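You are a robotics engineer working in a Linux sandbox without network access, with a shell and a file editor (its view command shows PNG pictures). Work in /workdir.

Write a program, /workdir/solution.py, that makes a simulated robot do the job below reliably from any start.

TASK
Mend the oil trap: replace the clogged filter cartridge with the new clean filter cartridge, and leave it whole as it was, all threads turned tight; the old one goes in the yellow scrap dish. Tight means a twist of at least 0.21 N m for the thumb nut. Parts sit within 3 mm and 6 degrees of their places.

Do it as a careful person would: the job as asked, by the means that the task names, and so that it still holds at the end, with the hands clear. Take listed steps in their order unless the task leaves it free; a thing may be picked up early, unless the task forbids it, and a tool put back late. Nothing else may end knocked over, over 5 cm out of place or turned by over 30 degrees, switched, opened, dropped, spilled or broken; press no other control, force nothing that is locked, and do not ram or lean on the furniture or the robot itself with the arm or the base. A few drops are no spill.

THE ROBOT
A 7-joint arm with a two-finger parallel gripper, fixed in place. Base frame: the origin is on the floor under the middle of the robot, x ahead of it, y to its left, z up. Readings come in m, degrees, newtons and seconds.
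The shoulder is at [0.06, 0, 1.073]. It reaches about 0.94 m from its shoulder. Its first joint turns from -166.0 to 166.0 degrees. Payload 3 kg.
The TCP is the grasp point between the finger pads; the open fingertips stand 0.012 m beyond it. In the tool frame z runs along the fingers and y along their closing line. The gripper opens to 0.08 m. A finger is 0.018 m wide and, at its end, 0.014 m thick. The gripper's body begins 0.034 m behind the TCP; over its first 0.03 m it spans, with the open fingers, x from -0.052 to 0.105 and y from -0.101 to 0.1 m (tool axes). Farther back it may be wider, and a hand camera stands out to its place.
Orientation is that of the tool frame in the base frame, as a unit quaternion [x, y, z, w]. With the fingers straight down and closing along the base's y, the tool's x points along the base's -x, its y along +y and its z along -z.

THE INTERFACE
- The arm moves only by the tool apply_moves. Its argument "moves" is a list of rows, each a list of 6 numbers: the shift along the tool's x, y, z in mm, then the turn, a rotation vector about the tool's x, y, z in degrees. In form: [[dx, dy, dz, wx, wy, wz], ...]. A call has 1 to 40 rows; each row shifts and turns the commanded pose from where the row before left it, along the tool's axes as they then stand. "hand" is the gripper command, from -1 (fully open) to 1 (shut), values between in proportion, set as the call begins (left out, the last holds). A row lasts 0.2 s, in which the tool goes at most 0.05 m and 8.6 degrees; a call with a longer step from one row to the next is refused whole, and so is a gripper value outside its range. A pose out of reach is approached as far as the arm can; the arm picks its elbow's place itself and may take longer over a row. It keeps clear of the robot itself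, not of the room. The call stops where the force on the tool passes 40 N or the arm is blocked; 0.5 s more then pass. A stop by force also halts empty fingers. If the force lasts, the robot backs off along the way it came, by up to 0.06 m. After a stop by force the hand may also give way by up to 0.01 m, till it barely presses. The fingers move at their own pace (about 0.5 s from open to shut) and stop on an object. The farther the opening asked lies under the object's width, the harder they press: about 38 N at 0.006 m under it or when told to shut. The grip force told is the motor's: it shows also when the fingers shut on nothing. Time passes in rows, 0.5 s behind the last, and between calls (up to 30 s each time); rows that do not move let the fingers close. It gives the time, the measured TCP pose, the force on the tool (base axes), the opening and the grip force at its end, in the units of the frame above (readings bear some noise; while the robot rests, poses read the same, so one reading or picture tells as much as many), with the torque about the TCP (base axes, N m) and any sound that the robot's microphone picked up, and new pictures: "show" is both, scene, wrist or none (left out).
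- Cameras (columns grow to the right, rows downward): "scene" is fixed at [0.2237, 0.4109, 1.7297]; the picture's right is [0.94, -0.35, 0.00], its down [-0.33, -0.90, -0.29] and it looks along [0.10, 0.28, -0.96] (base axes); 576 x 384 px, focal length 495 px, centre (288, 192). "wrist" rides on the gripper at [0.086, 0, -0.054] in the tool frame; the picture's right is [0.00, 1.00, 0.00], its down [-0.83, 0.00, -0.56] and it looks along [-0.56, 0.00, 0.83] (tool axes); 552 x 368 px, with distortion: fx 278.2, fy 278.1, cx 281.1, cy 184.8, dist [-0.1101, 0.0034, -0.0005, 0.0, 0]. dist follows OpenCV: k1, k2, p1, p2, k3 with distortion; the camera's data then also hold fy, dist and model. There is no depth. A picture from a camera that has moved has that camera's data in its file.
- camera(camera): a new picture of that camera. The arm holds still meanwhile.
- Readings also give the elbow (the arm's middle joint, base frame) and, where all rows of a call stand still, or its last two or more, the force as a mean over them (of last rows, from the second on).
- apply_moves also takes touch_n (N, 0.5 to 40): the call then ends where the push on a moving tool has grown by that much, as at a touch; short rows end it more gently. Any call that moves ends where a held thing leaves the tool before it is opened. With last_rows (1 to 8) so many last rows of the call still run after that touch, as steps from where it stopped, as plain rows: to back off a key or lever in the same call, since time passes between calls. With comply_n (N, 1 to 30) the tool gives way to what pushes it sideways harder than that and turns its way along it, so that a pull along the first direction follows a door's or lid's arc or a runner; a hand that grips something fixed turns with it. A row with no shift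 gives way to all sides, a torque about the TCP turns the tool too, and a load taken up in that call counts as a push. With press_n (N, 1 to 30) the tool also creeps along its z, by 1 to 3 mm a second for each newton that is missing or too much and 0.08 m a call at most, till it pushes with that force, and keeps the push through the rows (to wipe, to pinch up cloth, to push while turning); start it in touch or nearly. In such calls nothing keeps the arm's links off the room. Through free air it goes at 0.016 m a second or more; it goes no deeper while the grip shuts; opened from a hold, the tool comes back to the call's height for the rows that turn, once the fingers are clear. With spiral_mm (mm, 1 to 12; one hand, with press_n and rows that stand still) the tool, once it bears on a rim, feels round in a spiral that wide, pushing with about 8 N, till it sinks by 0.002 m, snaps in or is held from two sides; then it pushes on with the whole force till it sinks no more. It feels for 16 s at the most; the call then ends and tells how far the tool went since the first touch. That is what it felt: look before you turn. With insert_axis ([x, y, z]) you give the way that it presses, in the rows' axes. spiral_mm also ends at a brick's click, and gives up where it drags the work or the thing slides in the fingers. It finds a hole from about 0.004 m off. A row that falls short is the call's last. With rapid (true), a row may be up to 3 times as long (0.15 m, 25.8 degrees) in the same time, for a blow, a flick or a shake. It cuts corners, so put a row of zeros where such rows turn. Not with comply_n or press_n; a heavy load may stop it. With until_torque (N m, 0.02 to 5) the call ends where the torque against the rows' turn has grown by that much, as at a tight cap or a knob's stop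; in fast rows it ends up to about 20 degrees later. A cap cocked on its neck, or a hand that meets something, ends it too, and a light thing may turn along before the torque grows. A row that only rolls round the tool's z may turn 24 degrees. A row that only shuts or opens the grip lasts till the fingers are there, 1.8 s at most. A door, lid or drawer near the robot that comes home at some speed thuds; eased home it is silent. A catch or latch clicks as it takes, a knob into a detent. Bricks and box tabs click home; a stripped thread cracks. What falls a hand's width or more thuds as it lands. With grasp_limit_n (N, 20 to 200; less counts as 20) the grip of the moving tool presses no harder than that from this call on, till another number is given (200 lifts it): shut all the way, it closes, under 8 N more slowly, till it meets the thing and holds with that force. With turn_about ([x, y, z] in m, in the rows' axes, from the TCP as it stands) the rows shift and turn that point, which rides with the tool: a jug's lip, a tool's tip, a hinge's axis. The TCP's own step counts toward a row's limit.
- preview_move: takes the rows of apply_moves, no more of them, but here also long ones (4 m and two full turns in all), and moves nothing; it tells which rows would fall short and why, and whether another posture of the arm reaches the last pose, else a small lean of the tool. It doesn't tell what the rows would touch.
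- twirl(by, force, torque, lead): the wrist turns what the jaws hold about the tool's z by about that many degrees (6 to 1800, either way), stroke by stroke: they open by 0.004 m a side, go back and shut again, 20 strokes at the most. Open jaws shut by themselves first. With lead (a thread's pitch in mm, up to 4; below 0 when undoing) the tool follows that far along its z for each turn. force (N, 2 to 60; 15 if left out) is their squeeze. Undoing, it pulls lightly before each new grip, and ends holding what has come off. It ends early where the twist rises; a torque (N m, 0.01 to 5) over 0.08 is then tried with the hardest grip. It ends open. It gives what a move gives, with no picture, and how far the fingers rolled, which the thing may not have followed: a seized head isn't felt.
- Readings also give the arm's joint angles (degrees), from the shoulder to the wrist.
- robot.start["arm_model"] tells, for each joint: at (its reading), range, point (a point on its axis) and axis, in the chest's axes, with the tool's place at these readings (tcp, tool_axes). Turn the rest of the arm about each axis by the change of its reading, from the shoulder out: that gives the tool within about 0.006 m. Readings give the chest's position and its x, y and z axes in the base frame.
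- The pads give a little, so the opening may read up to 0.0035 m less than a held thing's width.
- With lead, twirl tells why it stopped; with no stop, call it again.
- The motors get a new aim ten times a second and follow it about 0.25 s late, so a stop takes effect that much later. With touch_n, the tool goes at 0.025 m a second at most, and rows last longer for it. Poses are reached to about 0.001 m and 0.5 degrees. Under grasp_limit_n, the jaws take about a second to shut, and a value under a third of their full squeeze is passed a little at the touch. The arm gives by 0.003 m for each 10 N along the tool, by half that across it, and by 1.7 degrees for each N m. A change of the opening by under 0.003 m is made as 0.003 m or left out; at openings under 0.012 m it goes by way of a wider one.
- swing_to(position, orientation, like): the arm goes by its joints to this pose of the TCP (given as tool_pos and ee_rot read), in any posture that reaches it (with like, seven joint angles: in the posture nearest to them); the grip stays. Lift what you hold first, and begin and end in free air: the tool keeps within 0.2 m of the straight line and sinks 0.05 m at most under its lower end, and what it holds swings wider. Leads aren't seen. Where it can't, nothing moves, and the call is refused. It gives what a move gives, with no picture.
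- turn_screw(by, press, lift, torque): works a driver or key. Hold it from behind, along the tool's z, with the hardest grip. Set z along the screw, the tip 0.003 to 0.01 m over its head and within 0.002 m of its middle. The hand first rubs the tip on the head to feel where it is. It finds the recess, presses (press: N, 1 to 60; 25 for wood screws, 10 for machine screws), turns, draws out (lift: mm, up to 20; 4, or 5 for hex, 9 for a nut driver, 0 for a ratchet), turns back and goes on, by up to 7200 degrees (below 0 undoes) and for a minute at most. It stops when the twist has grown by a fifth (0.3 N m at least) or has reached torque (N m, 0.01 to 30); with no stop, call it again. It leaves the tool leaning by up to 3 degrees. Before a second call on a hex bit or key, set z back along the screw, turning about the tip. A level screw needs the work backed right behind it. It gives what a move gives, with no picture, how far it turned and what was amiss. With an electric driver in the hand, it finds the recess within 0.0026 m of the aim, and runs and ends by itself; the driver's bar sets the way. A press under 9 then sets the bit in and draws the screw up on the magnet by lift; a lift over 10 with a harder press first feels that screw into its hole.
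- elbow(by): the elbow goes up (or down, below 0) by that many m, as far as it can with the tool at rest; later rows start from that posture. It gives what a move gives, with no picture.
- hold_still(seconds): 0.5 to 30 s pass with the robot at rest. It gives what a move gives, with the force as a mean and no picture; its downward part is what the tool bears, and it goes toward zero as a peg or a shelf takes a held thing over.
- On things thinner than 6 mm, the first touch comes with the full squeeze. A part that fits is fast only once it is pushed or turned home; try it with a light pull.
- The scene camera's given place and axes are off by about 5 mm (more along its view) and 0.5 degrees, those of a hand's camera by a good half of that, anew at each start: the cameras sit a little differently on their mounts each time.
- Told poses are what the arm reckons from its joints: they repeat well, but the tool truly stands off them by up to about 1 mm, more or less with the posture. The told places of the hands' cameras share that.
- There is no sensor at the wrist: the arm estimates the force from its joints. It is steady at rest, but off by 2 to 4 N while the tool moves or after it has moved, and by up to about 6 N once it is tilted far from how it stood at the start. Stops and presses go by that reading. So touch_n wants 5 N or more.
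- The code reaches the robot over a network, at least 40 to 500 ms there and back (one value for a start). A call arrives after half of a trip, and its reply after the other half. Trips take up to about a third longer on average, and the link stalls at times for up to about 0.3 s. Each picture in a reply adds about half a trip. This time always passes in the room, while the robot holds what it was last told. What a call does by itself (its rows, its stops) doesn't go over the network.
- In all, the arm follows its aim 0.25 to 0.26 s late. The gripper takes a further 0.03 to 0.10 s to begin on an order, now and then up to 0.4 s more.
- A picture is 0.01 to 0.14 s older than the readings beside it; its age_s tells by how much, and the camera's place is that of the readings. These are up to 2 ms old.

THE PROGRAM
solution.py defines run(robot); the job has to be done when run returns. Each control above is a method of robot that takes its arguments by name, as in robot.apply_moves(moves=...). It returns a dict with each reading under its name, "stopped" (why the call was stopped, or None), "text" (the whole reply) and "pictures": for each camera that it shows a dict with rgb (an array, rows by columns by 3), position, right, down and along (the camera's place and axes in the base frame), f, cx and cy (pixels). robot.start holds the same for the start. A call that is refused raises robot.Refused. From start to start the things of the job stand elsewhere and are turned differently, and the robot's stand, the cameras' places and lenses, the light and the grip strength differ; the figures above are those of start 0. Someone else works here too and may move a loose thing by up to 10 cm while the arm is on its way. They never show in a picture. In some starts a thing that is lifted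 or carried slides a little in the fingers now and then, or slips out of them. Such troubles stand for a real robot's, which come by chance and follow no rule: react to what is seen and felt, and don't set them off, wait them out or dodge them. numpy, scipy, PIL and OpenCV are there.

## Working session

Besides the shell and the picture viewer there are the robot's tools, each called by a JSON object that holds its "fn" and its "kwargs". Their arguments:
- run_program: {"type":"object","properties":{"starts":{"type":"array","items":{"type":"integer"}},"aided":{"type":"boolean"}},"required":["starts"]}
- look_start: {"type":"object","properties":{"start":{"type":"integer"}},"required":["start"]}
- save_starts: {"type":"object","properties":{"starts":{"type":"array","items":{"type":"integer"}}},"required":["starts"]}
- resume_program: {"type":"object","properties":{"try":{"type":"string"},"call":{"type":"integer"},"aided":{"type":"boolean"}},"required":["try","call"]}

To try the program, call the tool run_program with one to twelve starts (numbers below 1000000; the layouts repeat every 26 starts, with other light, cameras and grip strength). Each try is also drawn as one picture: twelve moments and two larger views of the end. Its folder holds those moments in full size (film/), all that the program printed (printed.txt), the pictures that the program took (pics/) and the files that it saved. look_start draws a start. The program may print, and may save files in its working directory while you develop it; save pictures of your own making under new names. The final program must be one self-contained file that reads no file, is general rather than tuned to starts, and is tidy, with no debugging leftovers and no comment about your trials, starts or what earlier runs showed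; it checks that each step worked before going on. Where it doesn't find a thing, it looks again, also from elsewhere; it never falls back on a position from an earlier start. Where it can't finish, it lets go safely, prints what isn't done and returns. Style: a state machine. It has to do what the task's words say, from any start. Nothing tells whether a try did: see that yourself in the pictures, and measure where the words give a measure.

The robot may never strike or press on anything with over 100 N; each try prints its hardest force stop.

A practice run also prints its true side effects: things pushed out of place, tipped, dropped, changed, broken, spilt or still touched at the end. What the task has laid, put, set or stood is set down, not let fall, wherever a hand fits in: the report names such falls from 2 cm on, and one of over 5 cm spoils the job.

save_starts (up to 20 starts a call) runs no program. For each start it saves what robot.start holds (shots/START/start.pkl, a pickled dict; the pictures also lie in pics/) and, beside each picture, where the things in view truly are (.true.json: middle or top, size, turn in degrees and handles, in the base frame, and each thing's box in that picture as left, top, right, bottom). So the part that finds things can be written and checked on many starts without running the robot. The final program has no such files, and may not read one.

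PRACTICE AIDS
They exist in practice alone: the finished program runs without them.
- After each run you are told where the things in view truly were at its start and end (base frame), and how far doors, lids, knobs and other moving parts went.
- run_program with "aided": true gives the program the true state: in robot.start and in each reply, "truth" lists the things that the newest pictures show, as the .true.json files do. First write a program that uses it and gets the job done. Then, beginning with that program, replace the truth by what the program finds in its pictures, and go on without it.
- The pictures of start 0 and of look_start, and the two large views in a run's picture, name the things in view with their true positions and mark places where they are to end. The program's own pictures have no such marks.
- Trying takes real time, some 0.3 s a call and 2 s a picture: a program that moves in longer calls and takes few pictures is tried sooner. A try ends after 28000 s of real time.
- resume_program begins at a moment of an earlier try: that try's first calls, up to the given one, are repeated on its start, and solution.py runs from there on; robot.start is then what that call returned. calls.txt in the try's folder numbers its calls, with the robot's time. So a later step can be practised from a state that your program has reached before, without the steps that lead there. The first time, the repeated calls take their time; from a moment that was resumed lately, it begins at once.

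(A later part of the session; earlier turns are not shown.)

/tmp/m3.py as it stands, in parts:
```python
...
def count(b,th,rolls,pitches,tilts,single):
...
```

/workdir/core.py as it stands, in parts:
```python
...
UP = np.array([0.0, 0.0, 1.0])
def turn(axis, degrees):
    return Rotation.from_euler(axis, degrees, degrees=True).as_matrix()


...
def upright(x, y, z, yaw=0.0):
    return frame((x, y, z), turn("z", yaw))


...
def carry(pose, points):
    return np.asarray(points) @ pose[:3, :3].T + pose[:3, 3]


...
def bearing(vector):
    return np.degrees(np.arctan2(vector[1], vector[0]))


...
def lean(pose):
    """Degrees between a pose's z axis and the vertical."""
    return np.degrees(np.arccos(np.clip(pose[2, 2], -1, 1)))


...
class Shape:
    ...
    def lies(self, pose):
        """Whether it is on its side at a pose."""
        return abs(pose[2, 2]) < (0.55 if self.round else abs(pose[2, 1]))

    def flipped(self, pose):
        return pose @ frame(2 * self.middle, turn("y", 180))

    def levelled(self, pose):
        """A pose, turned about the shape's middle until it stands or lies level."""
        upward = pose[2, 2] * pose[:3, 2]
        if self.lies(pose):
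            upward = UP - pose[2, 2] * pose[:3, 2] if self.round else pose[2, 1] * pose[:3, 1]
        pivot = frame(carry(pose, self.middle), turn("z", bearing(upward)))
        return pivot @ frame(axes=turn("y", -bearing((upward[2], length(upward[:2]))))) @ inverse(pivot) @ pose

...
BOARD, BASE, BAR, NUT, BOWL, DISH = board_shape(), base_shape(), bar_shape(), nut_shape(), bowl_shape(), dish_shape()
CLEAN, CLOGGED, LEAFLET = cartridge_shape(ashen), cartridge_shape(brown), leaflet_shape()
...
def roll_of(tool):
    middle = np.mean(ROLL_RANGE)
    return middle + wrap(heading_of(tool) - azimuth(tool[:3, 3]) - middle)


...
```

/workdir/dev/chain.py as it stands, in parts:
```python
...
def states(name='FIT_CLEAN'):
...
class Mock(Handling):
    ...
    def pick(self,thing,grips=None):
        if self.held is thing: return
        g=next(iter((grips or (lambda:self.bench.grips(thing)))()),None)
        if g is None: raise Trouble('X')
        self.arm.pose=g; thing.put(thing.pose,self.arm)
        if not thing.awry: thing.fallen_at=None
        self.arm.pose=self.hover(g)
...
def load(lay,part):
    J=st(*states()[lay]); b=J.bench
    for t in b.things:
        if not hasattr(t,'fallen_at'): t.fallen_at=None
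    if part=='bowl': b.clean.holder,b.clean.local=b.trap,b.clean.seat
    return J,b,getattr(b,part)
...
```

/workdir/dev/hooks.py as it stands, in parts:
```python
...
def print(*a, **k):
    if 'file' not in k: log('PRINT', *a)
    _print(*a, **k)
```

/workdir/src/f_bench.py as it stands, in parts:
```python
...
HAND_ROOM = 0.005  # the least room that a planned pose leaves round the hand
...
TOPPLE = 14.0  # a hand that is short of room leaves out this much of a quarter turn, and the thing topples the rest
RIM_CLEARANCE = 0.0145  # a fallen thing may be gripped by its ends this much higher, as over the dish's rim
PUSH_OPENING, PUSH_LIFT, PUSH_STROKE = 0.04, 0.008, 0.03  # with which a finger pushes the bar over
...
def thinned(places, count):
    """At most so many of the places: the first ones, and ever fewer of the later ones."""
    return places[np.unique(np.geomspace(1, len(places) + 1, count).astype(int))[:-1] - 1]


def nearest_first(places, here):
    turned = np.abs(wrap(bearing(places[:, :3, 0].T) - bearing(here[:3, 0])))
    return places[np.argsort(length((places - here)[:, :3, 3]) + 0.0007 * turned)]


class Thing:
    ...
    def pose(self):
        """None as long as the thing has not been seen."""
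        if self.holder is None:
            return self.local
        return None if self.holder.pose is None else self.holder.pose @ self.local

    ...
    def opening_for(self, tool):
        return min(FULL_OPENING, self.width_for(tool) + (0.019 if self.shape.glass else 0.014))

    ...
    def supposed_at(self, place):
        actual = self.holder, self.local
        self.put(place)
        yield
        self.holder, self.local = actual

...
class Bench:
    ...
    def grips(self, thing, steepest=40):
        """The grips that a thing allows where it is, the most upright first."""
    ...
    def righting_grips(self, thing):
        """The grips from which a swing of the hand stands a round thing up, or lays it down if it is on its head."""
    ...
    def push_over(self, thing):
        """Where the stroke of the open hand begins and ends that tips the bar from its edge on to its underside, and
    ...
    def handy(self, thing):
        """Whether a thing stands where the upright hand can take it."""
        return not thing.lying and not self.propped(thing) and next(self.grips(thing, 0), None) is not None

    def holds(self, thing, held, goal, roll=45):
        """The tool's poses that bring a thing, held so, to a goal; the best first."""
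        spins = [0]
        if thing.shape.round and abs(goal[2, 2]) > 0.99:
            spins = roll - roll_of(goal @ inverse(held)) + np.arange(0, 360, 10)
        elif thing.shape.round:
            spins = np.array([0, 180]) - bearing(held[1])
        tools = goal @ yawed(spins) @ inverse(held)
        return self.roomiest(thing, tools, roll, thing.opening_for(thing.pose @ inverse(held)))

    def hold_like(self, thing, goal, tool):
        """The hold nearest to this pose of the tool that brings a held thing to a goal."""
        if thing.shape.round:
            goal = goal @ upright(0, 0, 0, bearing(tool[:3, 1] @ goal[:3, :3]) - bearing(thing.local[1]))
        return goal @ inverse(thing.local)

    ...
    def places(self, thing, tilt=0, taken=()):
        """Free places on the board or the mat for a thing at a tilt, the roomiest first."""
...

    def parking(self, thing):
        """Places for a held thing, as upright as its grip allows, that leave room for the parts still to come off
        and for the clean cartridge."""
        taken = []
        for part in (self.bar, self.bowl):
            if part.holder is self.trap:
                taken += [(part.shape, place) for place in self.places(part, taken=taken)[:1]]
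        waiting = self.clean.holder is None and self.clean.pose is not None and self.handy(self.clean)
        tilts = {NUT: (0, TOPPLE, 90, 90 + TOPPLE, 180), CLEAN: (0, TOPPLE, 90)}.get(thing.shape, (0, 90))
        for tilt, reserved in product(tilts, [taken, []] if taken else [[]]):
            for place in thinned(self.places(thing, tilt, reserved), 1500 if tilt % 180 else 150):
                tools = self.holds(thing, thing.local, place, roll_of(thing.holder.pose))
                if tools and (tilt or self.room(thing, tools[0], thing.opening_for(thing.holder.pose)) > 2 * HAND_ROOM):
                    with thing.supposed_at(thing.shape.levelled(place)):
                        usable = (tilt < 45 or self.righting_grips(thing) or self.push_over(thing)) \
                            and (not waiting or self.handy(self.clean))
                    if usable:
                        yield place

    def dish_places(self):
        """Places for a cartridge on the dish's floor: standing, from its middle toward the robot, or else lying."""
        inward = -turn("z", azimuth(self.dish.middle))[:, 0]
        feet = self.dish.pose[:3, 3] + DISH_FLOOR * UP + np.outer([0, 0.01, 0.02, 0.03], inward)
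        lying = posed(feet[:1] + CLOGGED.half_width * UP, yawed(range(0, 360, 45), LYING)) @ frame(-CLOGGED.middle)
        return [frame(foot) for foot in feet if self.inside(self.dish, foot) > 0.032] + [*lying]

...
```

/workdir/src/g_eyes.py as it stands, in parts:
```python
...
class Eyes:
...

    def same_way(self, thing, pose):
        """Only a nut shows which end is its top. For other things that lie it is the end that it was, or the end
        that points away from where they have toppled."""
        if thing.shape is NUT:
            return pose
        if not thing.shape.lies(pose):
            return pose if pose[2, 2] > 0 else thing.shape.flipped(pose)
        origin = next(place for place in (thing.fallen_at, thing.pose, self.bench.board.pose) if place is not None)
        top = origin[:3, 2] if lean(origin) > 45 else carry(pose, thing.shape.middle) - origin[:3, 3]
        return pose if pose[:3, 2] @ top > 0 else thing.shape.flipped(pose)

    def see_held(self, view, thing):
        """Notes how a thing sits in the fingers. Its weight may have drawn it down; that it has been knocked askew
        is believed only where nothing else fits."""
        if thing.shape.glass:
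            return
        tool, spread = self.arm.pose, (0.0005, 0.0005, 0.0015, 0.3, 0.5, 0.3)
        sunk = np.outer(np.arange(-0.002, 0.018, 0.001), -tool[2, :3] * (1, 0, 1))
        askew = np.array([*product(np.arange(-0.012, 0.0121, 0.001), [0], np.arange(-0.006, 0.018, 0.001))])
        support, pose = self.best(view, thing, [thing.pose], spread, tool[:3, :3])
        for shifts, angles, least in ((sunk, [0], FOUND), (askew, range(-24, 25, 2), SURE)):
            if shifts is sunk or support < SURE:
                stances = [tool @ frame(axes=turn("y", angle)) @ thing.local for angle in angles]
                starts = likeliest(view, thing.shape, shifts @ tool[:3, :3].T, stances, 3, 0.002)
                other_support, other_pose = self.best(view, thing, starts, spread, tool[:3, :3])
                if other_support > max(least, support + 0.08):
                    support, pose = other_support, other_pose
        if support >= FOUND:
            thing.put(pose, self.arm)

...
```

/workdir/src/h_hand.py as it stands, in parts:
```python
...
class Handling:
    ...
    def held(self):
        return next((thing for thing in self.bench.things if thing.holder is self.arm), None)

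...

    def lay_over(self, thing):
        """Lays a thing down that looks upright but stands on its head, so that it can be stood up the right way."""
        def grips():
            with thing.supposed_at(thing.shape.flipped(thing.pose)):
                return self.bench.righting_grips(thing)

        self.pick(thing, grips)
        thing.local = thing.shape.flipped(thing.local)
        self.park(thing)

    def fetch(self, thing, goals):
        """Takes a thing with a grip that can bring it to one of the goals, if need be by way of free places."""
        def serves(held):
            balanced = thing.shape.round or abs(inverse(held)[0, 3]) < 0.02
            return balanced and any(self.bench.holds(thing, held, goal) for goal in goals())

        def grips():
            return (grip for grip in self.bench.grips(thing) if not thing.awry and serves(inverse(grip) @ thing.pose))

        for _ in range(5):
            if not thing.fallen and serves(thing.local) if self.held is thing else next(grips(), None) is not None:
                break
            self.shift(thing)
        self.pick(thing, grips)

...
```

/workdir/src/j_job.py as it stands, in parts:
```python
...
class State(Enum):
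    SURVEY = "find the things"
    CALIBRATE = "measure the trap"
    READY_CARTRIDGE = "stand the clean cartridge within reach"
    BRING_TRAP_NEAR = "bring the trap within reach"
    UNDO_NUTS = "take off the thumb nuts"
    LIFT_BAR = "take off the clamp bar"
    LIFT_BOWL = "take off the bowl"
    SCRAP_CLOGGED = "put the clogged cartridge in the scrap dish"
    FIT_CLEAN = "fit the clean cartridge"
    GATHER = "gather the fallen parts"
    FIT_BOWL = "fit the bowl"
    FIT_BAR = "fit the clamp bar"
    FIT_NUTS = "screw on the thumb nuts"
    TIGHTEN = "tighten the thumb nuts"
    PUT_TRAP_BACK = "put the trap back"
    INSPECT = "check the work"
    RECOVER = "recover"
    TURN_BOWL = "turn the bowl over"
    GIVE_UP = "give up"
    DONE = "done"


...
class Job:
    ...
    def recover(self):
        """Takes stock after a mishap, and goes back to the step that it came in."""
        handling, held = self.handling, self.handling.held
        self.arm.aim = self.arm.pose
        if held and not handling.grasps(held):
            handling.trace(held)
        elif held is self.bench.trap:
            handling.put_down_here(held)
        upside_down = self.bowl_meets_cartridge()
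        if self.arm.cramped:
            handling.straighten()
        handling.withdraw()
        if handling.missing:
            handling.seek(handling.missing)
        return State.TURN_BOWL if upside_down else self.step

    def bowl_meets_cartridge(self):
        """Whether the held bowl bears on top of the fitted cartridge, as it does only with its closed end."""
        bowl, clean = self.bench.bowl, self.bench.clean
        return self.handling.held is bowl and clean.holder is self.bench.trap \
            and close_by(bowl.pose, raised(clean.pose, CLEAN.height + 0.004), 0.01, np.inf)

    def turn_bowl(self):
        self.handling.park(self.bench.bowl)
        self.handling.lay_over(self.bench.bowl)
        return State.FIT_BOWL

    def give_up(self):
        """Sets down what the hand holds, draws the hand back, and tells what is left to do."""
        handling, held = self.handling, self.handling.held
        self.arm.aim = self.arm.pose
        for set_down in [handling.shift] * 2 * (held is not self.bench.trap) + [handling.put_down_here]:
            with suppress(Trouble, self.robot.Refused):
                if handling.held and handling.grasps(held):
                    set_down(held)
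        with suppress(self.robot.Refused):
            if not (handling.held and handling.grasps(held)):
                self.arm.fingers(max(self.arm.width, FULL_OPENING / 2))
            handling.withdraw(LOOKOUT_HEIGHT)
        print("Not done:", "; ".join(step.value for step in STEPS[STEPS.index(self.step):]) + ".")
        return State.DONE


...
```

{"fn": "run_program", "kwargs": {"starts": [414,415,416,417,418,419], "aided": true}}

```text
start 414: the program ran to its end; ended at 737 s after 284 calls; force stops 0; side effects: none; picture: runs/073_start414/film.png
truly, at the start (base frame, m): oil trap base middle [0.242, 0.685, 0.787], turned -19.0 degrees; clean filter cartridge middle [0.44, 0.648, 0.753], turned 71.0 degrees; trap bowl middle [0.242, 0.685, 0.788], turned -19.0 degrees; clamp bar middle [0.242, 0.685, 0.827], turned -19.0 degrees; thumb nut middle [0.19, 0.704, 0.84], turned -19.0 degrees; thumb nut middle [0.295, 0.666, 0.84], turned -19.0 degrees; clogged filter cartridge middle [0.242, 0.685, 0.78], turned -19.0 degrees; yellow scrap dish top [0.047, 0.793, 0.732], turned 0.0 degrees
truly, at the end (base frame, m): oil trap base middle [0.243, 0.686, 0.787], turned -19.0 degrees; clean filter cartridge middle [0.243, 0.686, 0.78], turned 87.0 degrees; trap bowl middle [0.244, 0.686, 0.788], turned -30.0 degrees; clamp bar middle [0.226, 0.51, 0.726], turned 0.0 degrees; thumb nut middle [0.028, 0.628, 0.735], turned -131.0 degrees; thumb nut middle [0.457, 0.58, 0.735], turned -63.0 degrees; clogged filter cartridge middle [0.048, 0.793, 0.757], turned -2.0 degrees; yellow scrap dish top [0.047, 0.793, 0.732], turned 0.0 degrees; parts board middle [0.236, 0.712, 0.727], turned 0.0 degrees; scrap dish middle [0.047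, 0.793, 0.74], turned 0.0 degrees; oil trap leaflet middle [0.254, 1.029, 0.853], turned 6.0 degrees; yellow toner plug middle [0.584, 0.742, 0.726], turned -180.0 degrees; yellow toner plug middle [0.605, 0.802, 0.726], turned -180.0 degrees; purple toner plug middle [0.627, 0.742, 0.726], turned -180.0 degrees; purple toner plug middle [0.648, 0.802, 0.726], turned -180.0 degrees
Trying to take off the thumb nuts: the first thumb nut has slipped out of the fingers.
LAID OVER
Trying to fit the bowl: something is in the way of the hand.
calls 284 sim 736s real 914s cpu 60s

start 415: the program ran to its end; ended at 680 s after 276 calls; force stops 0; side effects: none; picture: runs/073_start415/film.png
truly, at the start (base frame, m): oil trap base middle [0.261, 0.606, 0.787], turned 34.0 degrees; clean filter cartridge middle [0.489, 0.581, 0.753], turned -1.0 degrees; trap bowl middle [0.261, 0.606, 0.788], turned 34.0 degrees; clamp bar middle [0.261, 0.606, 0.827], turned 34.0 degrees; thumb nut middle [0.215, 0.575, 0.84], turned 34.0 degrees; thumb nut middle [0.308, 0.637, 0.84], turned 34.0 degrees; clogged filter cartridge middle [0.261, 0.606, 0.78], turned 34.0 degrees; yellow scrap dish top [0.061, 0.729, 0.732], turned 1.0 degrees; scrap dish middle [0.061, 0.729, 0.74], turned 1.0 degrees
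truly, at the end (base frame, m): oil trap base middle [0.261, 0.606, 0.787], turned 33.0 degrees; clean filter cartridge middle [0.261, 0.606, 0.78], turned 76.0 degrees; trap bowl middle [0.261, 0.606, 0.788], turned 22.0 degrees; clamp bar middle [0.229, 0.73, 0.734], turned 45.0 degrees; thumb nut middle [0.349, 0.528, 0.735], turned -99.0 degrees; thumb nut middle [0.419, 0.659, 0.735], turned 85.0 degrees; clogged filter cartridge middle [0.065, 0.727, 0.757], turned 51.0 degrees; yellow scrap dish top [0.061, 0.729, 0.732], turned 1.0 degrees; parts board middle [0.252, 0.651, 0.727], turned 1.0 degrees; scrap dish middle [0.061, 0.729, 0.74], turned 1.0 degrees; oil trap leaflet middle [0.286, 0.973, 0.853], turned -3.0 degrees; yellow toner plug middle [0.584, 0.692, 0.726], turned -180.0 degrees; yellow toner plug middle [0.606, 0.752, 0.726], turned 180.0 degrees; purple toner plug middle [0.627, 0.692, 0.726], turned -180.0 degrees; purple toner plug middle [0.648, 0.752, 0.726], turned 180.0 degrees; red toner plug middle [0.669, 0.692, 0.726], turned -180.0 degrees
LAID OVER
Trying to fit the bowl: something is in the way of the hand.
calls 276 sim 679s real 826s cpu 43s

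start 416: the program ran to its end; ended at 201 s after 42 calls; force stops 0; side effects: none; picture: runs/073_start416/film.png
truly, at the start (base frame, m): oil trap base middle [0.326, 0.672, 0.787], turned 18.0 degrees; clean filter cartridge middle [0.593, 0.614, 0.739], turned 86.0 degrees; trap bowl middle [0.326, 0.672, 0.788], turned 18.0 degrees; clamp bar middle [0.326, 0.672, 0.827], turned 18.0 degrees; thumb nut middle [0.273, 0.654, 0.84], turned 18.0 degrees; thumb nut middle [0.379, 0.689, 0.84], turned 18.0 degrees; clogged filter cartridge middle [0.326, 0.672, 0.78], turned 18.0 degrees; yellow scrap dish top [0.12, 0.785, 0.732], turned 0.0 degrees
truly, at the end (base frame, m): oil trap base middle [0.326, 0.672, 0.787], turned 18.0 degrees; clean filter cartridge middle [0.159, 0.672, 0.747], turned -75.0 degrees; trap bowl middle [0.326, 0.672, 0.788], turned 18.0 degrees; clamp bar middle [0.326, 0.672, 0.827], turned 18.0 degrees; thumb nut middle [0.273, 0.654, 0.84], turned 18.0 degrees; thumb nut middle [0.379, 0.689, 0.84], turned 18.0 degrees; clogged filter cartridge middle [0.326, 0.672, 0.78], turned 18.0 degrees; yellow scrap dish top [0.12, 0.785, 0.732], turned 0.0 degrees; scrap dish middle [0.12, 0.785, 0.74], turned 0.0 degrees; parts board middle [0.31, 0.705, 0.727], turned 0.0 degrees; purple face towel middle [-0.126, 0.8, 0.743], its own corners [[-0.204, 0.728, 0.728], [-0.047, 0.722, 0.739], [-0.055, 0.864, 0.753], [-0.182, 0.816, 0.763]], 29% lying open; white towel dish middle [-0.125, 0.8, 0.74], turned 0.0 degrees; oil trap leaflet middle [0.357, 1.018, 0.853], turned -13.0 degrees
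Trying to stand the clean cartridge within reach: the clean cartridge cannot be brought to its place as it is held.
Trying to stand the clean cartridge within reach: the clean cartridge cannot be brought to its place as it is held.
Trying to stand the clean cartridge within reach: the clean cartridge cannot be brought to its place as it is held.
Trying to stand the clean cartridge within reach: the clean cartridge cannot be brought to its place as it is held.
Trying to stand the clean cartridge within reach: the clean cartridge cannot be brought to its place as it is held.
Not done: stand the clean cartridge within reach; bring the trap within reach; take off the thumb nuts; take off the clamp bar; take off the bowl; put the clogged cartridge in the scrap dish; fit the clean cartridge; gather the fallen parts; fit the bowl; fit the clamp bar; screw on the thumb nuts; tighten the thumb nuts; put the trap back; check the work.
calls 42 sim 201s real 354s cpu 107s

start 417: the program ran to its end; ended at 430 s after 202 calls; force stops 0; side effects: none; picture: runs/073_start417/film.png
truly, at the start (base frame, m): oil trap base middle [0.685, 0.271, 0.787], turned -97.0 degrees; clean filter cartridge middle [0.577, 0.132, 0.753], turned 123.0 degrees; trap bowl middle [0.685, 0.271, 0.788], turned -97.0 degrees; clamp bar middle [0.685, 0.271, 0.827], turned -97.0 degrees; thumb nut middle [0.692, 0.326, 0.84], turned -97.0 degrees; thumb nut middle [0.678, 0.215, 0.84], turned -97.0 degrees; clogged filter cartridge middle [0.685, 0.271, 0.78], turned -97.0 degrees; yellow scrap dish top [0.683, 0.445, 0.732], turned -88.0 degrees
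truly, at the end (base frame, m): oil trap base middle [0.685, 0.271, 0.787], turned -97.0 degrees; clean filter cartridge middle [0.685, 0.271, 0.78], turned 123.0 degrees; trap bowl middle [0.684, 0.271, 0.788], turned -96.0 degrees; clamp bar middle [0.547, 0.234, 0.734], turned -120.0 degrees; thumb nut middle [0.547, 0.413, 0.735], turned 153.0 degrees; thumb nut middle [0.487, 0.273, 0.735], turned 159.0 degrees; clogged filter cartridge middle [0.68, 0.444, 0.757], turned -84.0 degrees; yellow scrap dish top [0.683, 0.446, 0.732], turned -88.0 degrees; parts board middle [0.609, 0.254, 0.727], turned -88.0 degrees; scrap dish middle [0.683, 0.446, 0.74], turned -88.0 degrees; oil trap leaflet middle [0.913, 0.213, 0.853], turned -86.0 degrees; yellow toner plug middle [0.642, -0.084, 0.726], turned 90.0 degrees; yellow toner plug middle [0.702, -0.106, 0.726], turned 90.0 degrees; purple face towel middle [0.7, 0.676, 0.743], its own corners [[0.628, 0.754, 0.728], [0.622, 0.597, 0.739], [0.764, 0.605, 0.753], [0.716, 0.732, 0.763]], 29% lying open; purple toner plug middle [0.642, -0.127, 0.726], turned 90.0 degrees; yellow toner lead middle [0.843, -0.094, 0.722]
Trying to gather the fallen parts: the hand cannot get at the bowl.
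calls 202 sim 430s real 568s cpu 37s

start 418: the program ran to its end; ended at 435 s after 213 calls; force stops 0; side effects: none; picture: runs/073_start418/film.png
truly, at the start (base frame, m): oil trap base middle [0.321, 0.637, 0.787], turned -12.0 degrees; clean filter cartridge middle [0.505, 0.746, 0.753], turned 67.0 degrees; trap bowl middle [0.321, 0.637, 0.788], turned -12.0 degrees; clamp bar middle [0.321, 0.637, 0.827], turned -12.0 degrees; thumb nut middle [0.266, 0.648, 0.84], turned -12.0 degrees; thumb nut middle [0.376, 0.625, 0.84], turned -12.0 degrees; clogged filter cartridge middle [0.321, 0.637, 0.78], turned -12.0 degrees; yellow scrap dish top [0.179, 0.787, 0.732], turned 0.0 degrees
truly, at the end (base frame, m): oil trap base middle [0.321, 0.636, 0.787], turned -12.0 degrees; clean filter cartridge middle [0.321, 0.637, 0.78], turned 125.0 degrees; trap bowl middle [0.168, 0.594, 0.761], turned 10.0 degrees; clamp bar middle [0.069, 0.687, 0.726], turned -90.0 degrees; thumb nut middle [0.179, 0.676, 0.735], turned -15.0 degrees; thumb nut middle [0.219, 0.527, 0.727], turned -26.0 degrees; scrap dish middle [0.179, 0.787, 0.74], turned 0.0 degrees; parts board middle [0.369, 0.707, 0.727], turned 0.0 degrees; purple face towel middle [-0.076, 0.8, 0.743], its own corners [[-0.154, 0.728, 0.728], [0.003, 0.722, 0.739], [-0.005, 0.864, 0.753], [-0.132, 0.816, 0.763]], 29% lying open; white towel dish middle [-0.075, 0.8, 0.74], turned 0.0 degrees
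Trying to gather the fallen parts: the bowl cannot be brought to its place as it is held.
Trying to gather the fallen parts: the bowl cannot be brought to its place as it is held.
Trying to gather the fallen parts: the bowl cannot be brought to its place as it is held.
Trying to gather the fallen parts: the bowl cannot be brought to its place as it is held.
Trying to gather the fallen parts: the bowl cannot be brought to its place as it is held.
Not done: gather the fallen parts; fit the bowl; fit the clamp bar; screw on the thumb nuts; tighten the thumb nuts; put the trap back; check the work.
calls 213 sim 435s real 573s cpu 49s

start 419: the program ran to its end; ended at 621 s after 286 calls; force stops 0; side effects: none; picture: runs/073_start419/film.png
truly, at the start (base frame, m): oil trap base middle [0.286, 0.556, 0.787], turned -1.0 degrees; clean filter cartridge middle [0.468, 0.573, 0.753], turned 62.0 degrees; trap bowl middle [0.286, 0.556, 0.788], turned -1.0 degrees; clamp bar middle [0.286, 0.556, 0.827], turned -1.0 degrees; thumb nut middle [0.23, 0.557, 0.84], turned -1.0 degrees; thumb nut middle [0.342, 0.555, 0.84], turned -1.0 degrees; clogged filter cartridge middle [0.286, 0.556, 0.78], turned -1.0 degrees; yellow scrap dish top [0.18, 0.689, 0.732], turned 2.0 degrees; purple face towel middle [-0.076, 0.7, 0.743], its own corners [[-0.154, 0.628, 0.728], [0.003, 0.622, 0.739], [-0.005, 0.764, 0.753], [-0.132, 0.716, 0.763]], 29% lying open; white towel dish middle [-0.075, 0.7, 0.74], turned 0.0 degrees
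truly, at the end (base frame, m): oil trap base middle [0.286, 0.556, 0.787], turned -2.0 degrees; clean filter cartridge middle [0.286, 0.556, 0.78], turned 105.0 degrees; trap bowl middle [0.576, 0.502, 0.761], turned -175.0 degrees; clamp bar middle [0.069, 0.594, 0.726], turned -90.0 degrees; thumb nut middle [0.159, 0.484, 0.735], turned 15.0 degrees; thumb nut middle [0.579, 0.494, 0.735], turned -123.0 degrees; clogged filter cartridge middle [0.18, 0.69, 0.757], turned 11.0 degrees; yellow scrap dish top [0.18, 0.69, 0.732], turned 2.0 degrees; scrap dish middle [0.18, 0.69, 0.74], turned 2.0 degrees; oil trap leaflet middle [0.323, 0.915, 0.853], turned 2.0 degrees; parts board middle [0.372, 0.615, 0.727], turned 2.0 degrees; purple face towel middle [-0.076, 0.7, 0.743], its own corners [[-0.154, 0.628, 0.728], [0.003, 0.622, 0.739], [-0.005, 0.764, 0.753], [-0.132, 0.716, 0.763]], 29% lying open; white towel dish middle [-0.075, 0.7, 0.74], turned 0.0 degrees
LAID OVER
Trying to fit the bowl: something is in the way of the hand.
Trying to fit the bowl: the arm did not get where it was sent (stopped in row 5: the held thing left the tool; the commanded pose is now the measured one).
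Trying to fit the bowl: the bowl is not to be found.
Trying to fit the bowl: the bowl is not to be found.
Trying to fit the bowl: the bowl is not to be found.
Not done: fit the bowl; fit the clamp bar; screw on the thumb nuts; tighten the thumb nuts; put the trap back; check the work.
calls 286 sim 621s real 753s cpu 94s
```

```bash
cd /workdir && W=220 dev/lg 073_start416 10 40 all
```

```text
[10 29] . apply 15 [ -1.2 -3.6 -0.1 0.1 -0. -115.2] {} -> [327.5 673.6 900.1] F [-0.3, -1.6, -1.0] w 0.08
[11 29] spot oil trap 0.92 [0.72, 0.92] err [-1.9 -1.2 -5.2] dyaw 0.0
[11 29] calibrate True [1.39, 0.81, -4.85, -0.12, 0.09, 0.06] err [ 0.4 -0.3 -0.5] dyaw 0.1
[11 29] ===== READY_CARTRIDGE
[12 32] . apply 1 [0. 0. 0. 0. 0. 0.] {'hand': -0.3, gl: 200} -> [327.3 673.7 900.1] F [0.1, -2.0, -1.3] w 0.052
[13 36] . apply 11 [177. 190.2 52.4 -11.2 20. 63.6] {} -> [599.7 615.2 882. ] F [-0.1, -4.3, -2.7] w 0.052
[14 36] spot clean cartridge 1.08 [1.08] err [ 0.9 0.6 -0.1] tilt 90.0/90
[15 37] . apply 1 [ 1.3 1.5 0.5 -1. 0. 3. ] {} -> [600.9 613.9 882.2] F [1.3, -1.9, -2.3] w 0.052
[16 44] . apply 30 [-48. -0.1 132.5 0.1 0. -0. ] {'touch_n': 11} -> [600.8 614.3 740.5] F [1.3, -2.4, -0.2] w 0.052
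[18 46] . apply 1 [0. 0. 0. 0. 0. 0.] {'hand': 1.0, gl: 25} -> [600.8 614.2 740.4] F [1.2, -2.4, -0.1] w 0.0365
[18 46] clasp clean cartridge w 0.0365 err [ 0. -0.2 -0.1] tilt 90.0/90 tool-err [0. 0.2 0.1] local [-31.3 0.1 -9.8]
[19 60] . apply 28 [ -26.2 306. -166. -54.8 -0.1 151. ] {} -> [154. 661.7 886.3] F [0.9, -2.9, -2.0] w 0.0363
[20 61] . apply 1 [ 1. -0.6 -1.5 0. 0.1 -0.1] {} -> [153.7 661.7 888.6] F [0.8, -2.3, 0.0] w 0.0363
[21 61] see_held clean cartridge None [1.07, 1.06, 1.06] err [ 1.3 -0.5 0.2] tilt 89.9/90 tool-err [-1. -0.8 -0.6] local [-31.4 -0.2 -9.8]
[22 63] . apply 1 [ 0.1 -0.2 0. 0.1 -0.1 -0.3] {} -> [153.5 661.2 888.2] F [0.4, -2.8, -1.8] w 0.0363
[23 70] . apply 36 [-50.6 -0. 140.5 0.1 -0.1 -0.2] {'touch_n': 7} -> [154.2 662. 748.4] F [0.3, -2.5, 0.7] w 0.0363 ["stopped in row 34: the force on the tool changed by as much as was asked; the commanded pose now lies 
[23 70] lower clean cartridge above 0.4 err [ 0.8 -0.1 1. ] tilt 89.9/90 tool-err [-0.4 -0.3 -1.2] local [-31.4 -0.2 -9.8]
[24 72] !! TRUE clean cartridge in hand [0.4 5.4 0.2 0.1] [0.16, 0.669, 0.747] 90 -75.0
[24 72] . apply 1 [0. 0. 0. 0. 0. 0.] {'hand': -0.3, gl: 200} -> [154.2 662. 748.4] F [0.2, -2.4, 0.4] w 0.0523
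[25 74] . apply 7 [ 45.5 0.2 -126. 0. 0. -0. ] {} -> [154.1 661.6 882.2] F [-1.2, -1.8, -1.0] w 0.0523
[26 74] spot clean cartridge 1.02 [0.76, 1.02] err [ 0.5 -0.3 -0.1] tilt 90.0/90
[26 74] let_go clean cartridge err [ 0.5 -0.3 -0.1] tilt 90.0/90
[27 76] . apply 1 [0. 0. 0. 0. 0. 0.] {'hand': -0.6, gl: 200} -> [154.1 661.6 882.1] F [-1.1, -1.8, -1.0] w 0.0643
[28 80] . apply 13 [ -8.5 -1.1 -1.4 23.3 -9.8 -87. ] {} -> [159.9 669.2 881. ] F [0.7, -4.0, -0.9] w 0.0643
[29 80] spot clean cartridge 1.29 [1.29] err [ 1.1 0. -0.1] tilt 90.0/90
[30 81] . apply 1 [-0.1 -0.9 -0. -0.1 -0.1 0.7] {} -> [161.1 669.5 881.3] F [-1.3, -3.0, -1.0] w 0.0643
[31 88] . apply 28 [-22.8 0.2 129.9 -0.1 0.1 0. ] {'touch_n': 11} -> [160.9 668.6 749.9] F [0.8, -3.5, -0.1] w 0.0643
[33 90] . apply 1 [0. 0. 0. 0. 0. 0.] {'hand': 1.0, gl: 25} -> [160.8 668.5 750. ] F [1.3, -3.7, -1.3] w 0.0499
[33 90] clasp clean cartridge w 0.0499 err [ 0.5 0.6 -1.1] tilt 90.0/90 tool-err [-0.6 -0.6 1. ] local [ -1.6 -25. 2.8]
[33 90] PRINT Trying to stand the clean cartridge within reach: the clean cartridge cannot be brought to its place as it is held.
[33 90] ===== RECOVER
[34 110] . apply 29 [ 23.7 0.7 -137.6 0. 0. -0. ] {'touch_n': 22} -> [161.3 670. 889.4] F [-0.4, -2.0, -2.5] w 0.0499
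[34 110] ===== READY_CARTRIDGE
[34 110] PRINT Trying to stand the clean cartridge within reach: the clean cartridge cannot be brought to its place as it is held.
[34 110] ===== RECOVER
[35 124] . apply 2 [ 0. 0. -0.2 0. 0. 0. ] {'touch_n': 22} -> [161.2 670. 889.2] F [-0.5, -2.1, -2.5] w 0.0499
[35 124] ===== READY_CARTRIDGE
[35 124] PRINT Trying to stand the clean cartridge within reach: the clean cartridge cannot be brought to its place as it is held.
[35 124] ===== RECOVER
[36 136] . apply 2 [ 0.1 0. -0.4 0. 0. 0. ] {'touch_n': 22} -> [161.2 670. 889.2] F [-0.4, -2.0, -2.7] w 0.0499
[36 136] ===== READY_CARTRIDGE
[36 136] PRINT Trying to stand the clean cartridge within reach: the clean cartridge cannot be brought to its place as it is held.
[36 136] ===== RECOVER
[37 149] . apply 2 [ 0.1 0. -0.4 0. 0. 0. ] {'touch_n': 22} -> [161.1 669.9 890. ] F [0.2, -2.4, -2.7] w 0.0499
[37 149] ===== READY_CARTRIDGE
[37 149] PRINT Trying to stand the clean cartridge within reach: the clean cartridge cannot be brought to its place as it is held.
[37 149] ===== GIVE_UP
[38 187] . apply 40 [-26.3 -0.8 152.5 -0. 0. 0. ] {'touch_n': 7} -> [160.9 668.7 749.2] F [0.1, -4.1, -0.6] w 0.0499 ["stopped in row 35: the force on the tool changed by as much as was asked; the commanded pose now lies
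[39 188] . apply 1 [0. 0. 0. 0. 0. 0.] {'hand': -0.6, gl: 200} -> [160.9 668.7 749.2] F [0.4, -3.6, -1.2] w 0.064
[40 189] . apply 1 [0. 0. 0. 0. 0. 0.] {'hand': -0.6, gl: 200} -> [160.9 668.7 749.2] F [0.4, -3.7, -1.1] w 0.064
```

View /workdir/runs/073_start416/film.png

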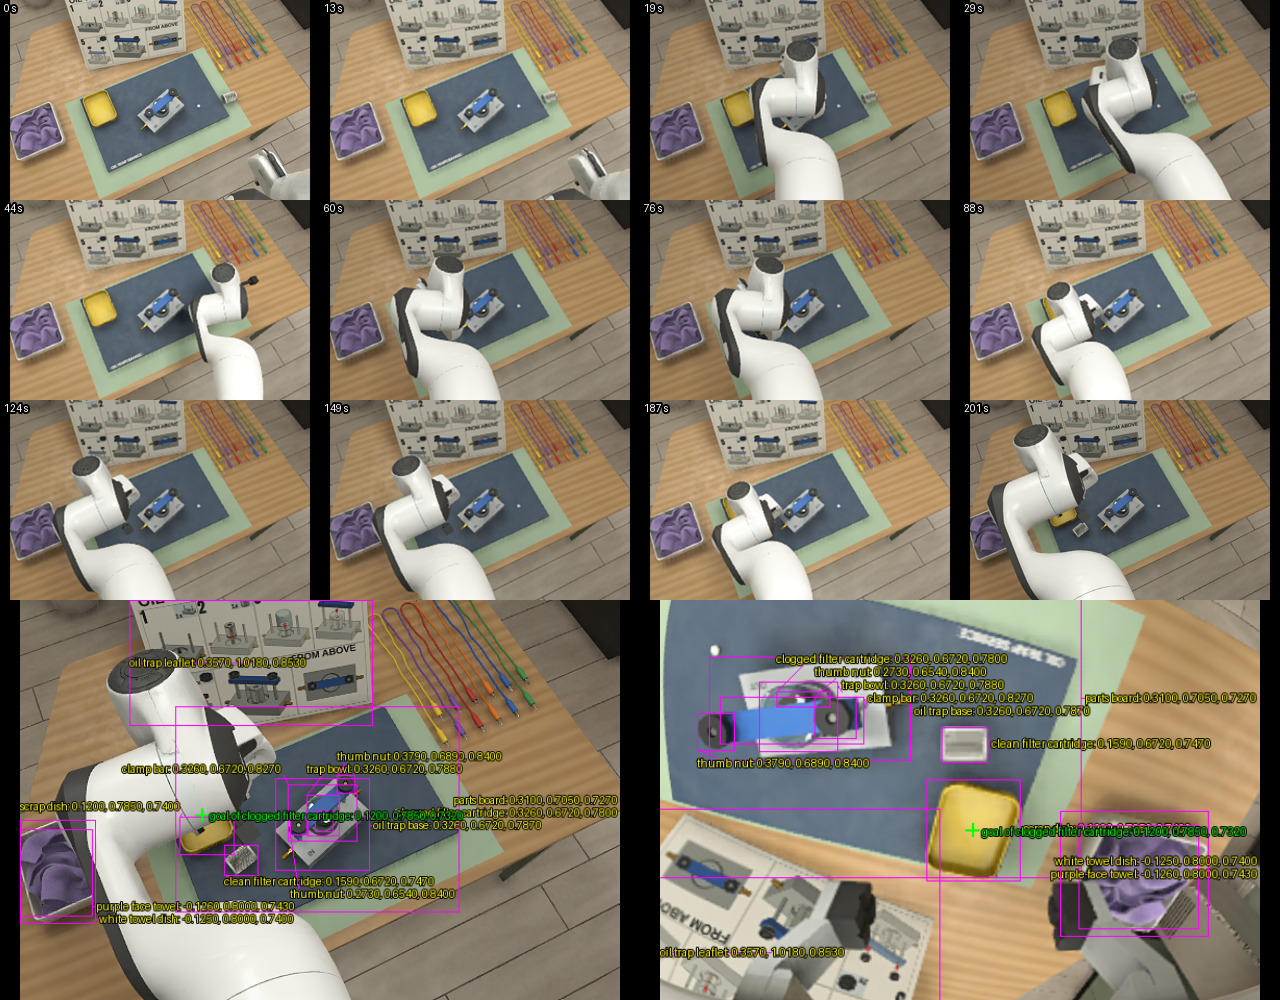

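```bash
cd /workdir && W=200 dev/lg 073_start419 185 262 | cut -c1-190
```

```text
[185 387] lower bowl above 0.5 err [-0.4 0.4 0.3] tilt 89.9/90 tool-err [ 0.4 0.1 -0.6] local [16.3 0.1 -7.2]
[186 388] !! TRUE bowl in hand [0.4 7.4 0.1 0. ] [0.462, 0.621, 0.757] 90 60.0
[187 390] !! TRUE bowl at rest [0.9 2.5 0.2 0. ] [0.46, 0.617, 0.757] 90 60.0
[188 390] spot bowl 1.90 [1.9] err [ 3.7 -1.1 -0.2] tilt 90.0/90
[188 390] let_go bowl err [ 3.7 -1.1 -0.2] tilt 90.0/90
[188 390] PRINT LAID OVER
[188 390] ===== FIT_BOWL
[189 392] !! TRUE bowl at rest [-3.7 1.1 0.2 0. ] [0.46, 0.617, 0.757] 90 60.0
[191 397] spot bowl 1.25 [1.25] err [ 2.4 -0.7 -0.2] tilt 90.0/90
[194 406] clasp bowl w 0.0563 err [ 2.4 -0.7 0.8] tilt 90.0/90 tool-err [ 1.8 -0.6 -1.8] local [-42. -0.1 24.7]
[195 415] !! TRUE bowl in hand [ -1.6 -0.3 2.2 179.8] [0.447, 0.515, 0.899] 180 -25.0
[196 415] see_held bowl None [] err [0.3 0.1 1.4] tilt 0.2/180 tool-err [ 1.2 0.1 -0.9] local [-42. -0.1 24.7]
[198 423] lower bowl above 2.2 err [0.6 0. 2.2] tilt 0.3/180 tool-err [ 1.7 0.1 -1.6] local [-42. -0.1 24.7]
[201 426] spot bowl 1.54 [1.54] err [-0.3 -0.3 0. ] tilt 0.0/180
[201 426] let_go bowl err [-0.3 -0.3 0. ] tilt 0.0/180
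[204 433] spot bowl 1.73 [1.73] err [-0.3 -0.1 0. ] tilt 0.0/180
[207 441] clasp bowl w 0.0579 err [-0.5 0.9 -0. ] tilt 0.0/180 tool-err [-0.9 0.4 0. ] local [ 0.3 0. 49.1]
[208 445] !! TRUE bowl in hand [ 0.2 -0.5 0.5 179.5] [0.286, 0.557, 0.9] 180 19.0
[209 445] see_held bowl None [] err [0.5 0.7 0.5] tilt 0.5/180 tool-err [ 0. -0.9 -0.5] local [ 0.3 0. 49.1]
[209 445] spot oil trap 1.24 [1.24] err [-0.6 0.5 -0.5] dyaw 0.4
[211 450] PRINT Trying to fit the bowl: something is in the way of the hand.
[211 450] ===== RECOVER
[212 453] ===== TURN_BOWL
[213 456] !! TRUE bowl in hand [ 83.4 -95.2 137.2 8.7] [0.576, 0.508, 0.765] 9 -176.0
[213 456] PRINT Trying to fit the bowl: the arm did not get where it was sent (stopped in row 5: the held thing left the tool; the commanded pose is now the measured one).
[213 456] ===== RECOVER
[214 456] !! TRUE bowl at rest [127. -12.4 0. 0. ] [0.576, 0.502, 0.761] 0 -175.0
[217 460] spot bowl 0.00 [0.02, 0.0, 0.0] err [-127. 12.4 0. ]
[219 465] spot bowl 0.00 [0.16, 0.09, 0.0] err [-127. 12.4 0. ]
[221 472] spot bowl 0.00 [0.27, 0.0, 0.56] err [-127. 12.4 0. ]
[223 477] spot bowl 0.00 [0.07, 0.0, 0.24] err [-127. 12.4 0. ]
[225 480] spot bowl 0.00 [0.02, 0.17, 0.38] err [-127. 12.4 0. ]
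[227 485] spot bowl 0.00 [0.03, 0.1, 0.0] err [-127. 12.4 0. ]
[229 489] spot bowl 0.00 [0.0, 0.0, 0.36] err [-127. 12.4 0. ]
[232 496] spot bowl 0.00 [0.05, 0.06, 0.2] err [-127. 12.4 0. ]
[234 500] spot bowl 1.05 [0.02, 0.0, 1.05] err [-481.8 210.6 -12. ] tilt 90.0/0
[235 506] !! TRUE bowl at rest [ 481.8 -210.6 12. -90. ] [0.576, 0.502, 0.761] 0 -175.0
[236 506] spot bowl 0.60 [0.0, 0.6] err [-469.4 230.3 -12. ] tilt 90.0/0
[236 506] PRINT Trying to fit the bowl: the bowl is not to be found.
[236 506] ===== RECOVER
[237 508] !! TRUE bowl at rest [127. -12.4 0. 0. ] [0.576, 0.502, 0.761] 0 -175.0
[240 513] spot bowl 0.00 [0.0, 0.0, 0.0] err [-127. 12.4 0. ]
[242 518] spot bowl 0.00 [0.16, 0.11, 0.0] err [-127. 12.4 0. ]
[244 525] spot bowl 0.61 [0.3, 0.19, 0.61] err [-40.8 11.7 -0. ]
[245 530] !! TRUE bowl at rest [ 40.8 -11.7 0. 0. ] [0.576, 0.502, 0.761] 0 -175.0
[246 530] spot bowl 0.00 [0.0, 0.0, 0.0] err [-40.8 11.7 -0. ]
[247 533] !! TRUE bowl at rest [127. -12.4 0. 0. ] [0.576, 0.502, 0.761] 0 -175.0
[248 533] spot bowl 0.00 [0.08, 0.0, 0.02] err [-127. 12.4 0. ]
[250 537] spot bowl 0.00 [0.02, 0.15, 0.44] err [-127. 12.4 0. ]
[252 542] spot bowl 0.00 [0.05, 0.1, 0.0] err [-127. 12.4 0. ]
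[254 546] spot bowl 0.00 [0.0, 0.0, 0.36] err [-127. 12.4 0. ]
[256 551] spot bowl 0.00 [0.03, 0.02, 0.51] err [-127. 12.4 0. ]
[258 555] spot bowl 0.77 [0.01, 0.0, 0.77] err [-484.5 200.4 -12. ] tilt 90.0/0
[259 561] !! TRUE bowl at rest [ 484.5 -200.4 12. -90. ] [0.576, 0.502, 0.761] 0 -175.0
[260 561] spot bowl 0.75 [0.39, 0.42, 0.75] err [-475.6 72.5 -12. ] tilt 90.0/0
[260 561] PRINT Trying to fit the bowl: the bowl is not to be found.
[260 561] ===== RECOVER
[261 564] !! TRUE bowl at rest [127. -12.4 0. 0. ] [0.576, 0.502, 0.761] 0 -175.0
```

```bash
cd /workdir && cp -r src /tmp/src_073 && cat > /tmp/e.py <<'E'
import sys; sys.path.insert(0,'dev')
def rep(f,a,b):
    s=open('src/'+f).read(); assert s.count(a)==1,(f,a,s.count(a)); open('src/'+f,'w').write(s.replace(a,b))
def btw(f,a,b,new):
    s=open('src/'+f).read(); i=s.index(a); j=s.index(b,i); open('src/'+f,'w').write(s[:i]+new+s[j:])
F='f_bench.py'
rep(F,'''def nearest_first(''','''def crosswise(held):
    """Which of the tool's x (0) and y (1) runs across the axis of a round thing that is held so."""
    return int(abs(held[1, 2]) < 0.7)


def nearest_first(''')
rep(F,"spins = np.array([0, 180]) - bearing(held[1])","spins = np.array([0, 180]) - bearing(held[crosswise(held)])")
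rep(F,'''            goal = goal @ upright(0, 0, 0, bearing(tool[:3, 1] @ goal[:3, :3]) - bearing(thing.local[1]))
''','''            axis = crosswise(thing.local)
            goal = goal @ upright(0, 0, 0, bearing(tool[:3, axis] @ goal[:3, :3]) - bearing(thing.local[axis]))
''')
btw(F,"    def parking(self, thing):","    def dish_places(",'''    def righting_room(self, thing):
        """The room that the hand has for setting a thing right where it is, halved for a grip that falls short of
        a quarter turn. It is 0 where the thing can only be taken elsewhere, and less where not even that."""
        if self.push_over(thing):
            return np.inf
        for grip in self.righting_grips(thing):
            return self.room(thing, grip) / (2 if lean(grip) > 160 else 1)
        return -np.inf if next(self.grips(thing, 0), None) is None else 0.0

    def parking(self, thing):
        """Places for a held thing, as upright as its grip allows, that leave room for the parts still to come off
        and for the clean cartridge. At each tilt, those where the hand is short of room come last."""
        taken, tool = [], thing.holder.pose
        for part in (self.bar, self.bowl):
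            if part.holder is self.trap:
                taken += [(part.shape, place) for place in self.places(part, taken=taken)[:1]]
        waiting = self.clean.holder is None and self.clean.pose is not None and self.handy(self.clean)
        for tilt, reserved in product(TILTS.get(thing.shape, (0, 90)), [taken, []] if taken else [[]]):
            narrow = []
            for place in thinned(self.places(thing, tilt, reserved), 1500 if tilt % 180 else 150):
                for hold in self.holds(thing, thing.local, place, roll_of(tool))[:1]:
                    room = self.room(thing, hold, thing.opening_for(tool))
                    with thing.supposed_at(thing.shape.levelled(place)):
                        if waiting and not self.handy(self.clean):
                            continue
                        room = room if tilt < 45 else self.righting_room(thing)
                    if room > 2 * HAND_ROOM:
                        yield place
                    elif room >= 0:
                        narrow.append((round(room, 3), place))
            yield from (place for _, place in sorted(narrow, key=lambda pair: -pair[0]))

''')
rep(F,'''RIM_CLEARANCE =''','''TILTS = {NUT: (0, TOPPLE, 90, 90 + TOPPLE, 180), CLEAN: (0, TOPPLE, 90), BOWL: (0, 90, 180)}  # for setting down
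RIM_CLEARANCE =''')
btw('h_hand.py',"    def lay_over(self, thing):","    def fetch(","")
btw('g_eyes.py',"    def same_way(self, thing, pose):","    def see_held(",'''    def same_way(self, thing, pose):
        """Only a nut shows which end is its top. Other things stand upright unless they are known not to; if they
        lie, it is the end that it was, or the end that points away from where they have toppled."""
        if thing.shape is NUT:
            return pose
        origin = next(place for place in (thing.fallen_at, thing.pose, self.bench.board.pose) if place is not None)
        if thing.shape.lies(pose):
            top = origin[:3, 2] if lean(origin) > 45 else carry(pose, thing.shape.middle) - origin[:3, 3]
        else:
            top = -UP if lean(origin) > 170 else UP
        return pose if pose[:3, 2] @ top > 0 else thing.shape.flipped(pose)

''')
J='j_job.py'
rep(J,'''    TURN_BOWL = "turn the bowl over"
''','')
rep(J,'''        upside_down = self.bowl_meets_cartridge()
''','''        elif self.bowl_meets_cartridge():
            held.local = held.shape.flipped(held.local)
''')
rep(J,"return State.TURN_BOWL if upside_down else self.step","return self.step")
btw(J,"    def turn_bowl(self):","    def give_up(","")
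E
python3 /tmp/e.py; grep -n "lay_over\|TURN_BOWL" src/* dev/hooks.py
cat > dev/chain2.py <<'E'
"planner-level: bowl found upside down in the hand, for each layout"
__name__='x'
exec(open('/workdir/dev/chain.py').read())
for lay in (list(map(int,sys.argv[1:])) or sorted(states())):
    J,b,th=load(lay,'bowl'); H=J.handling; H.__class__=Mock; H.line=''; t0=time.time()
    H.pick(th); th.local=th.shape.flipped(th.local)
    try: H.fetch(th,lambda:[b.trap.pose@th.seat]); r='ok'
    except Trouble as e: r=str(e)
    print(lay,H.line+r,'%.0fs'%(time.time()-t0),flush=True)
E
(timeout 560 python3 dev/chain2.py 0 1 2 3 4 5 6 7 9 10 11 12 > /tmp/c1.txt 2>&1 &) ; timeout 560 python3 dev/chain2.py 13 14 15 16 17 18 19 20 21 22 23 24 25 > /tmp/c2.txt 2>&1; sleep 15; cat /tmp/c1.txt /tmp/c2.txt
```

```text
0 180>90>0>ok 6s
1 180>90>0>ok 9s
2 180>90>90>0>ok 9s
3 180>90>0>ok 9s
4 180>90>0>ok 6s
5 180>90>0>ok 7s
6 180>90>0>ok 8s
7 180>90>0>ok 6s
9 180>90>0>ok 7s
10 180>90>0>ok 7s
11 180>90>0>ok 7s
12 180>90>0>ok 8s
13 180>90>0>ok 7s
14 180>90>0>ok 6s
15 180>90>0>ok 8s
16 180>90>0>ok 12s
17 180>90>0>ok 7s
18 180>90>0>ok 7s
19 180>90>0>ok 8s
20 180>90>0>ok 8s
21 180>90>0>ok 8s
22 180>90>0>ok 6s
23 180>90>0>ok 7s
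24 180>90>0>ok 9s
25 180>90>0>ok 8s
```

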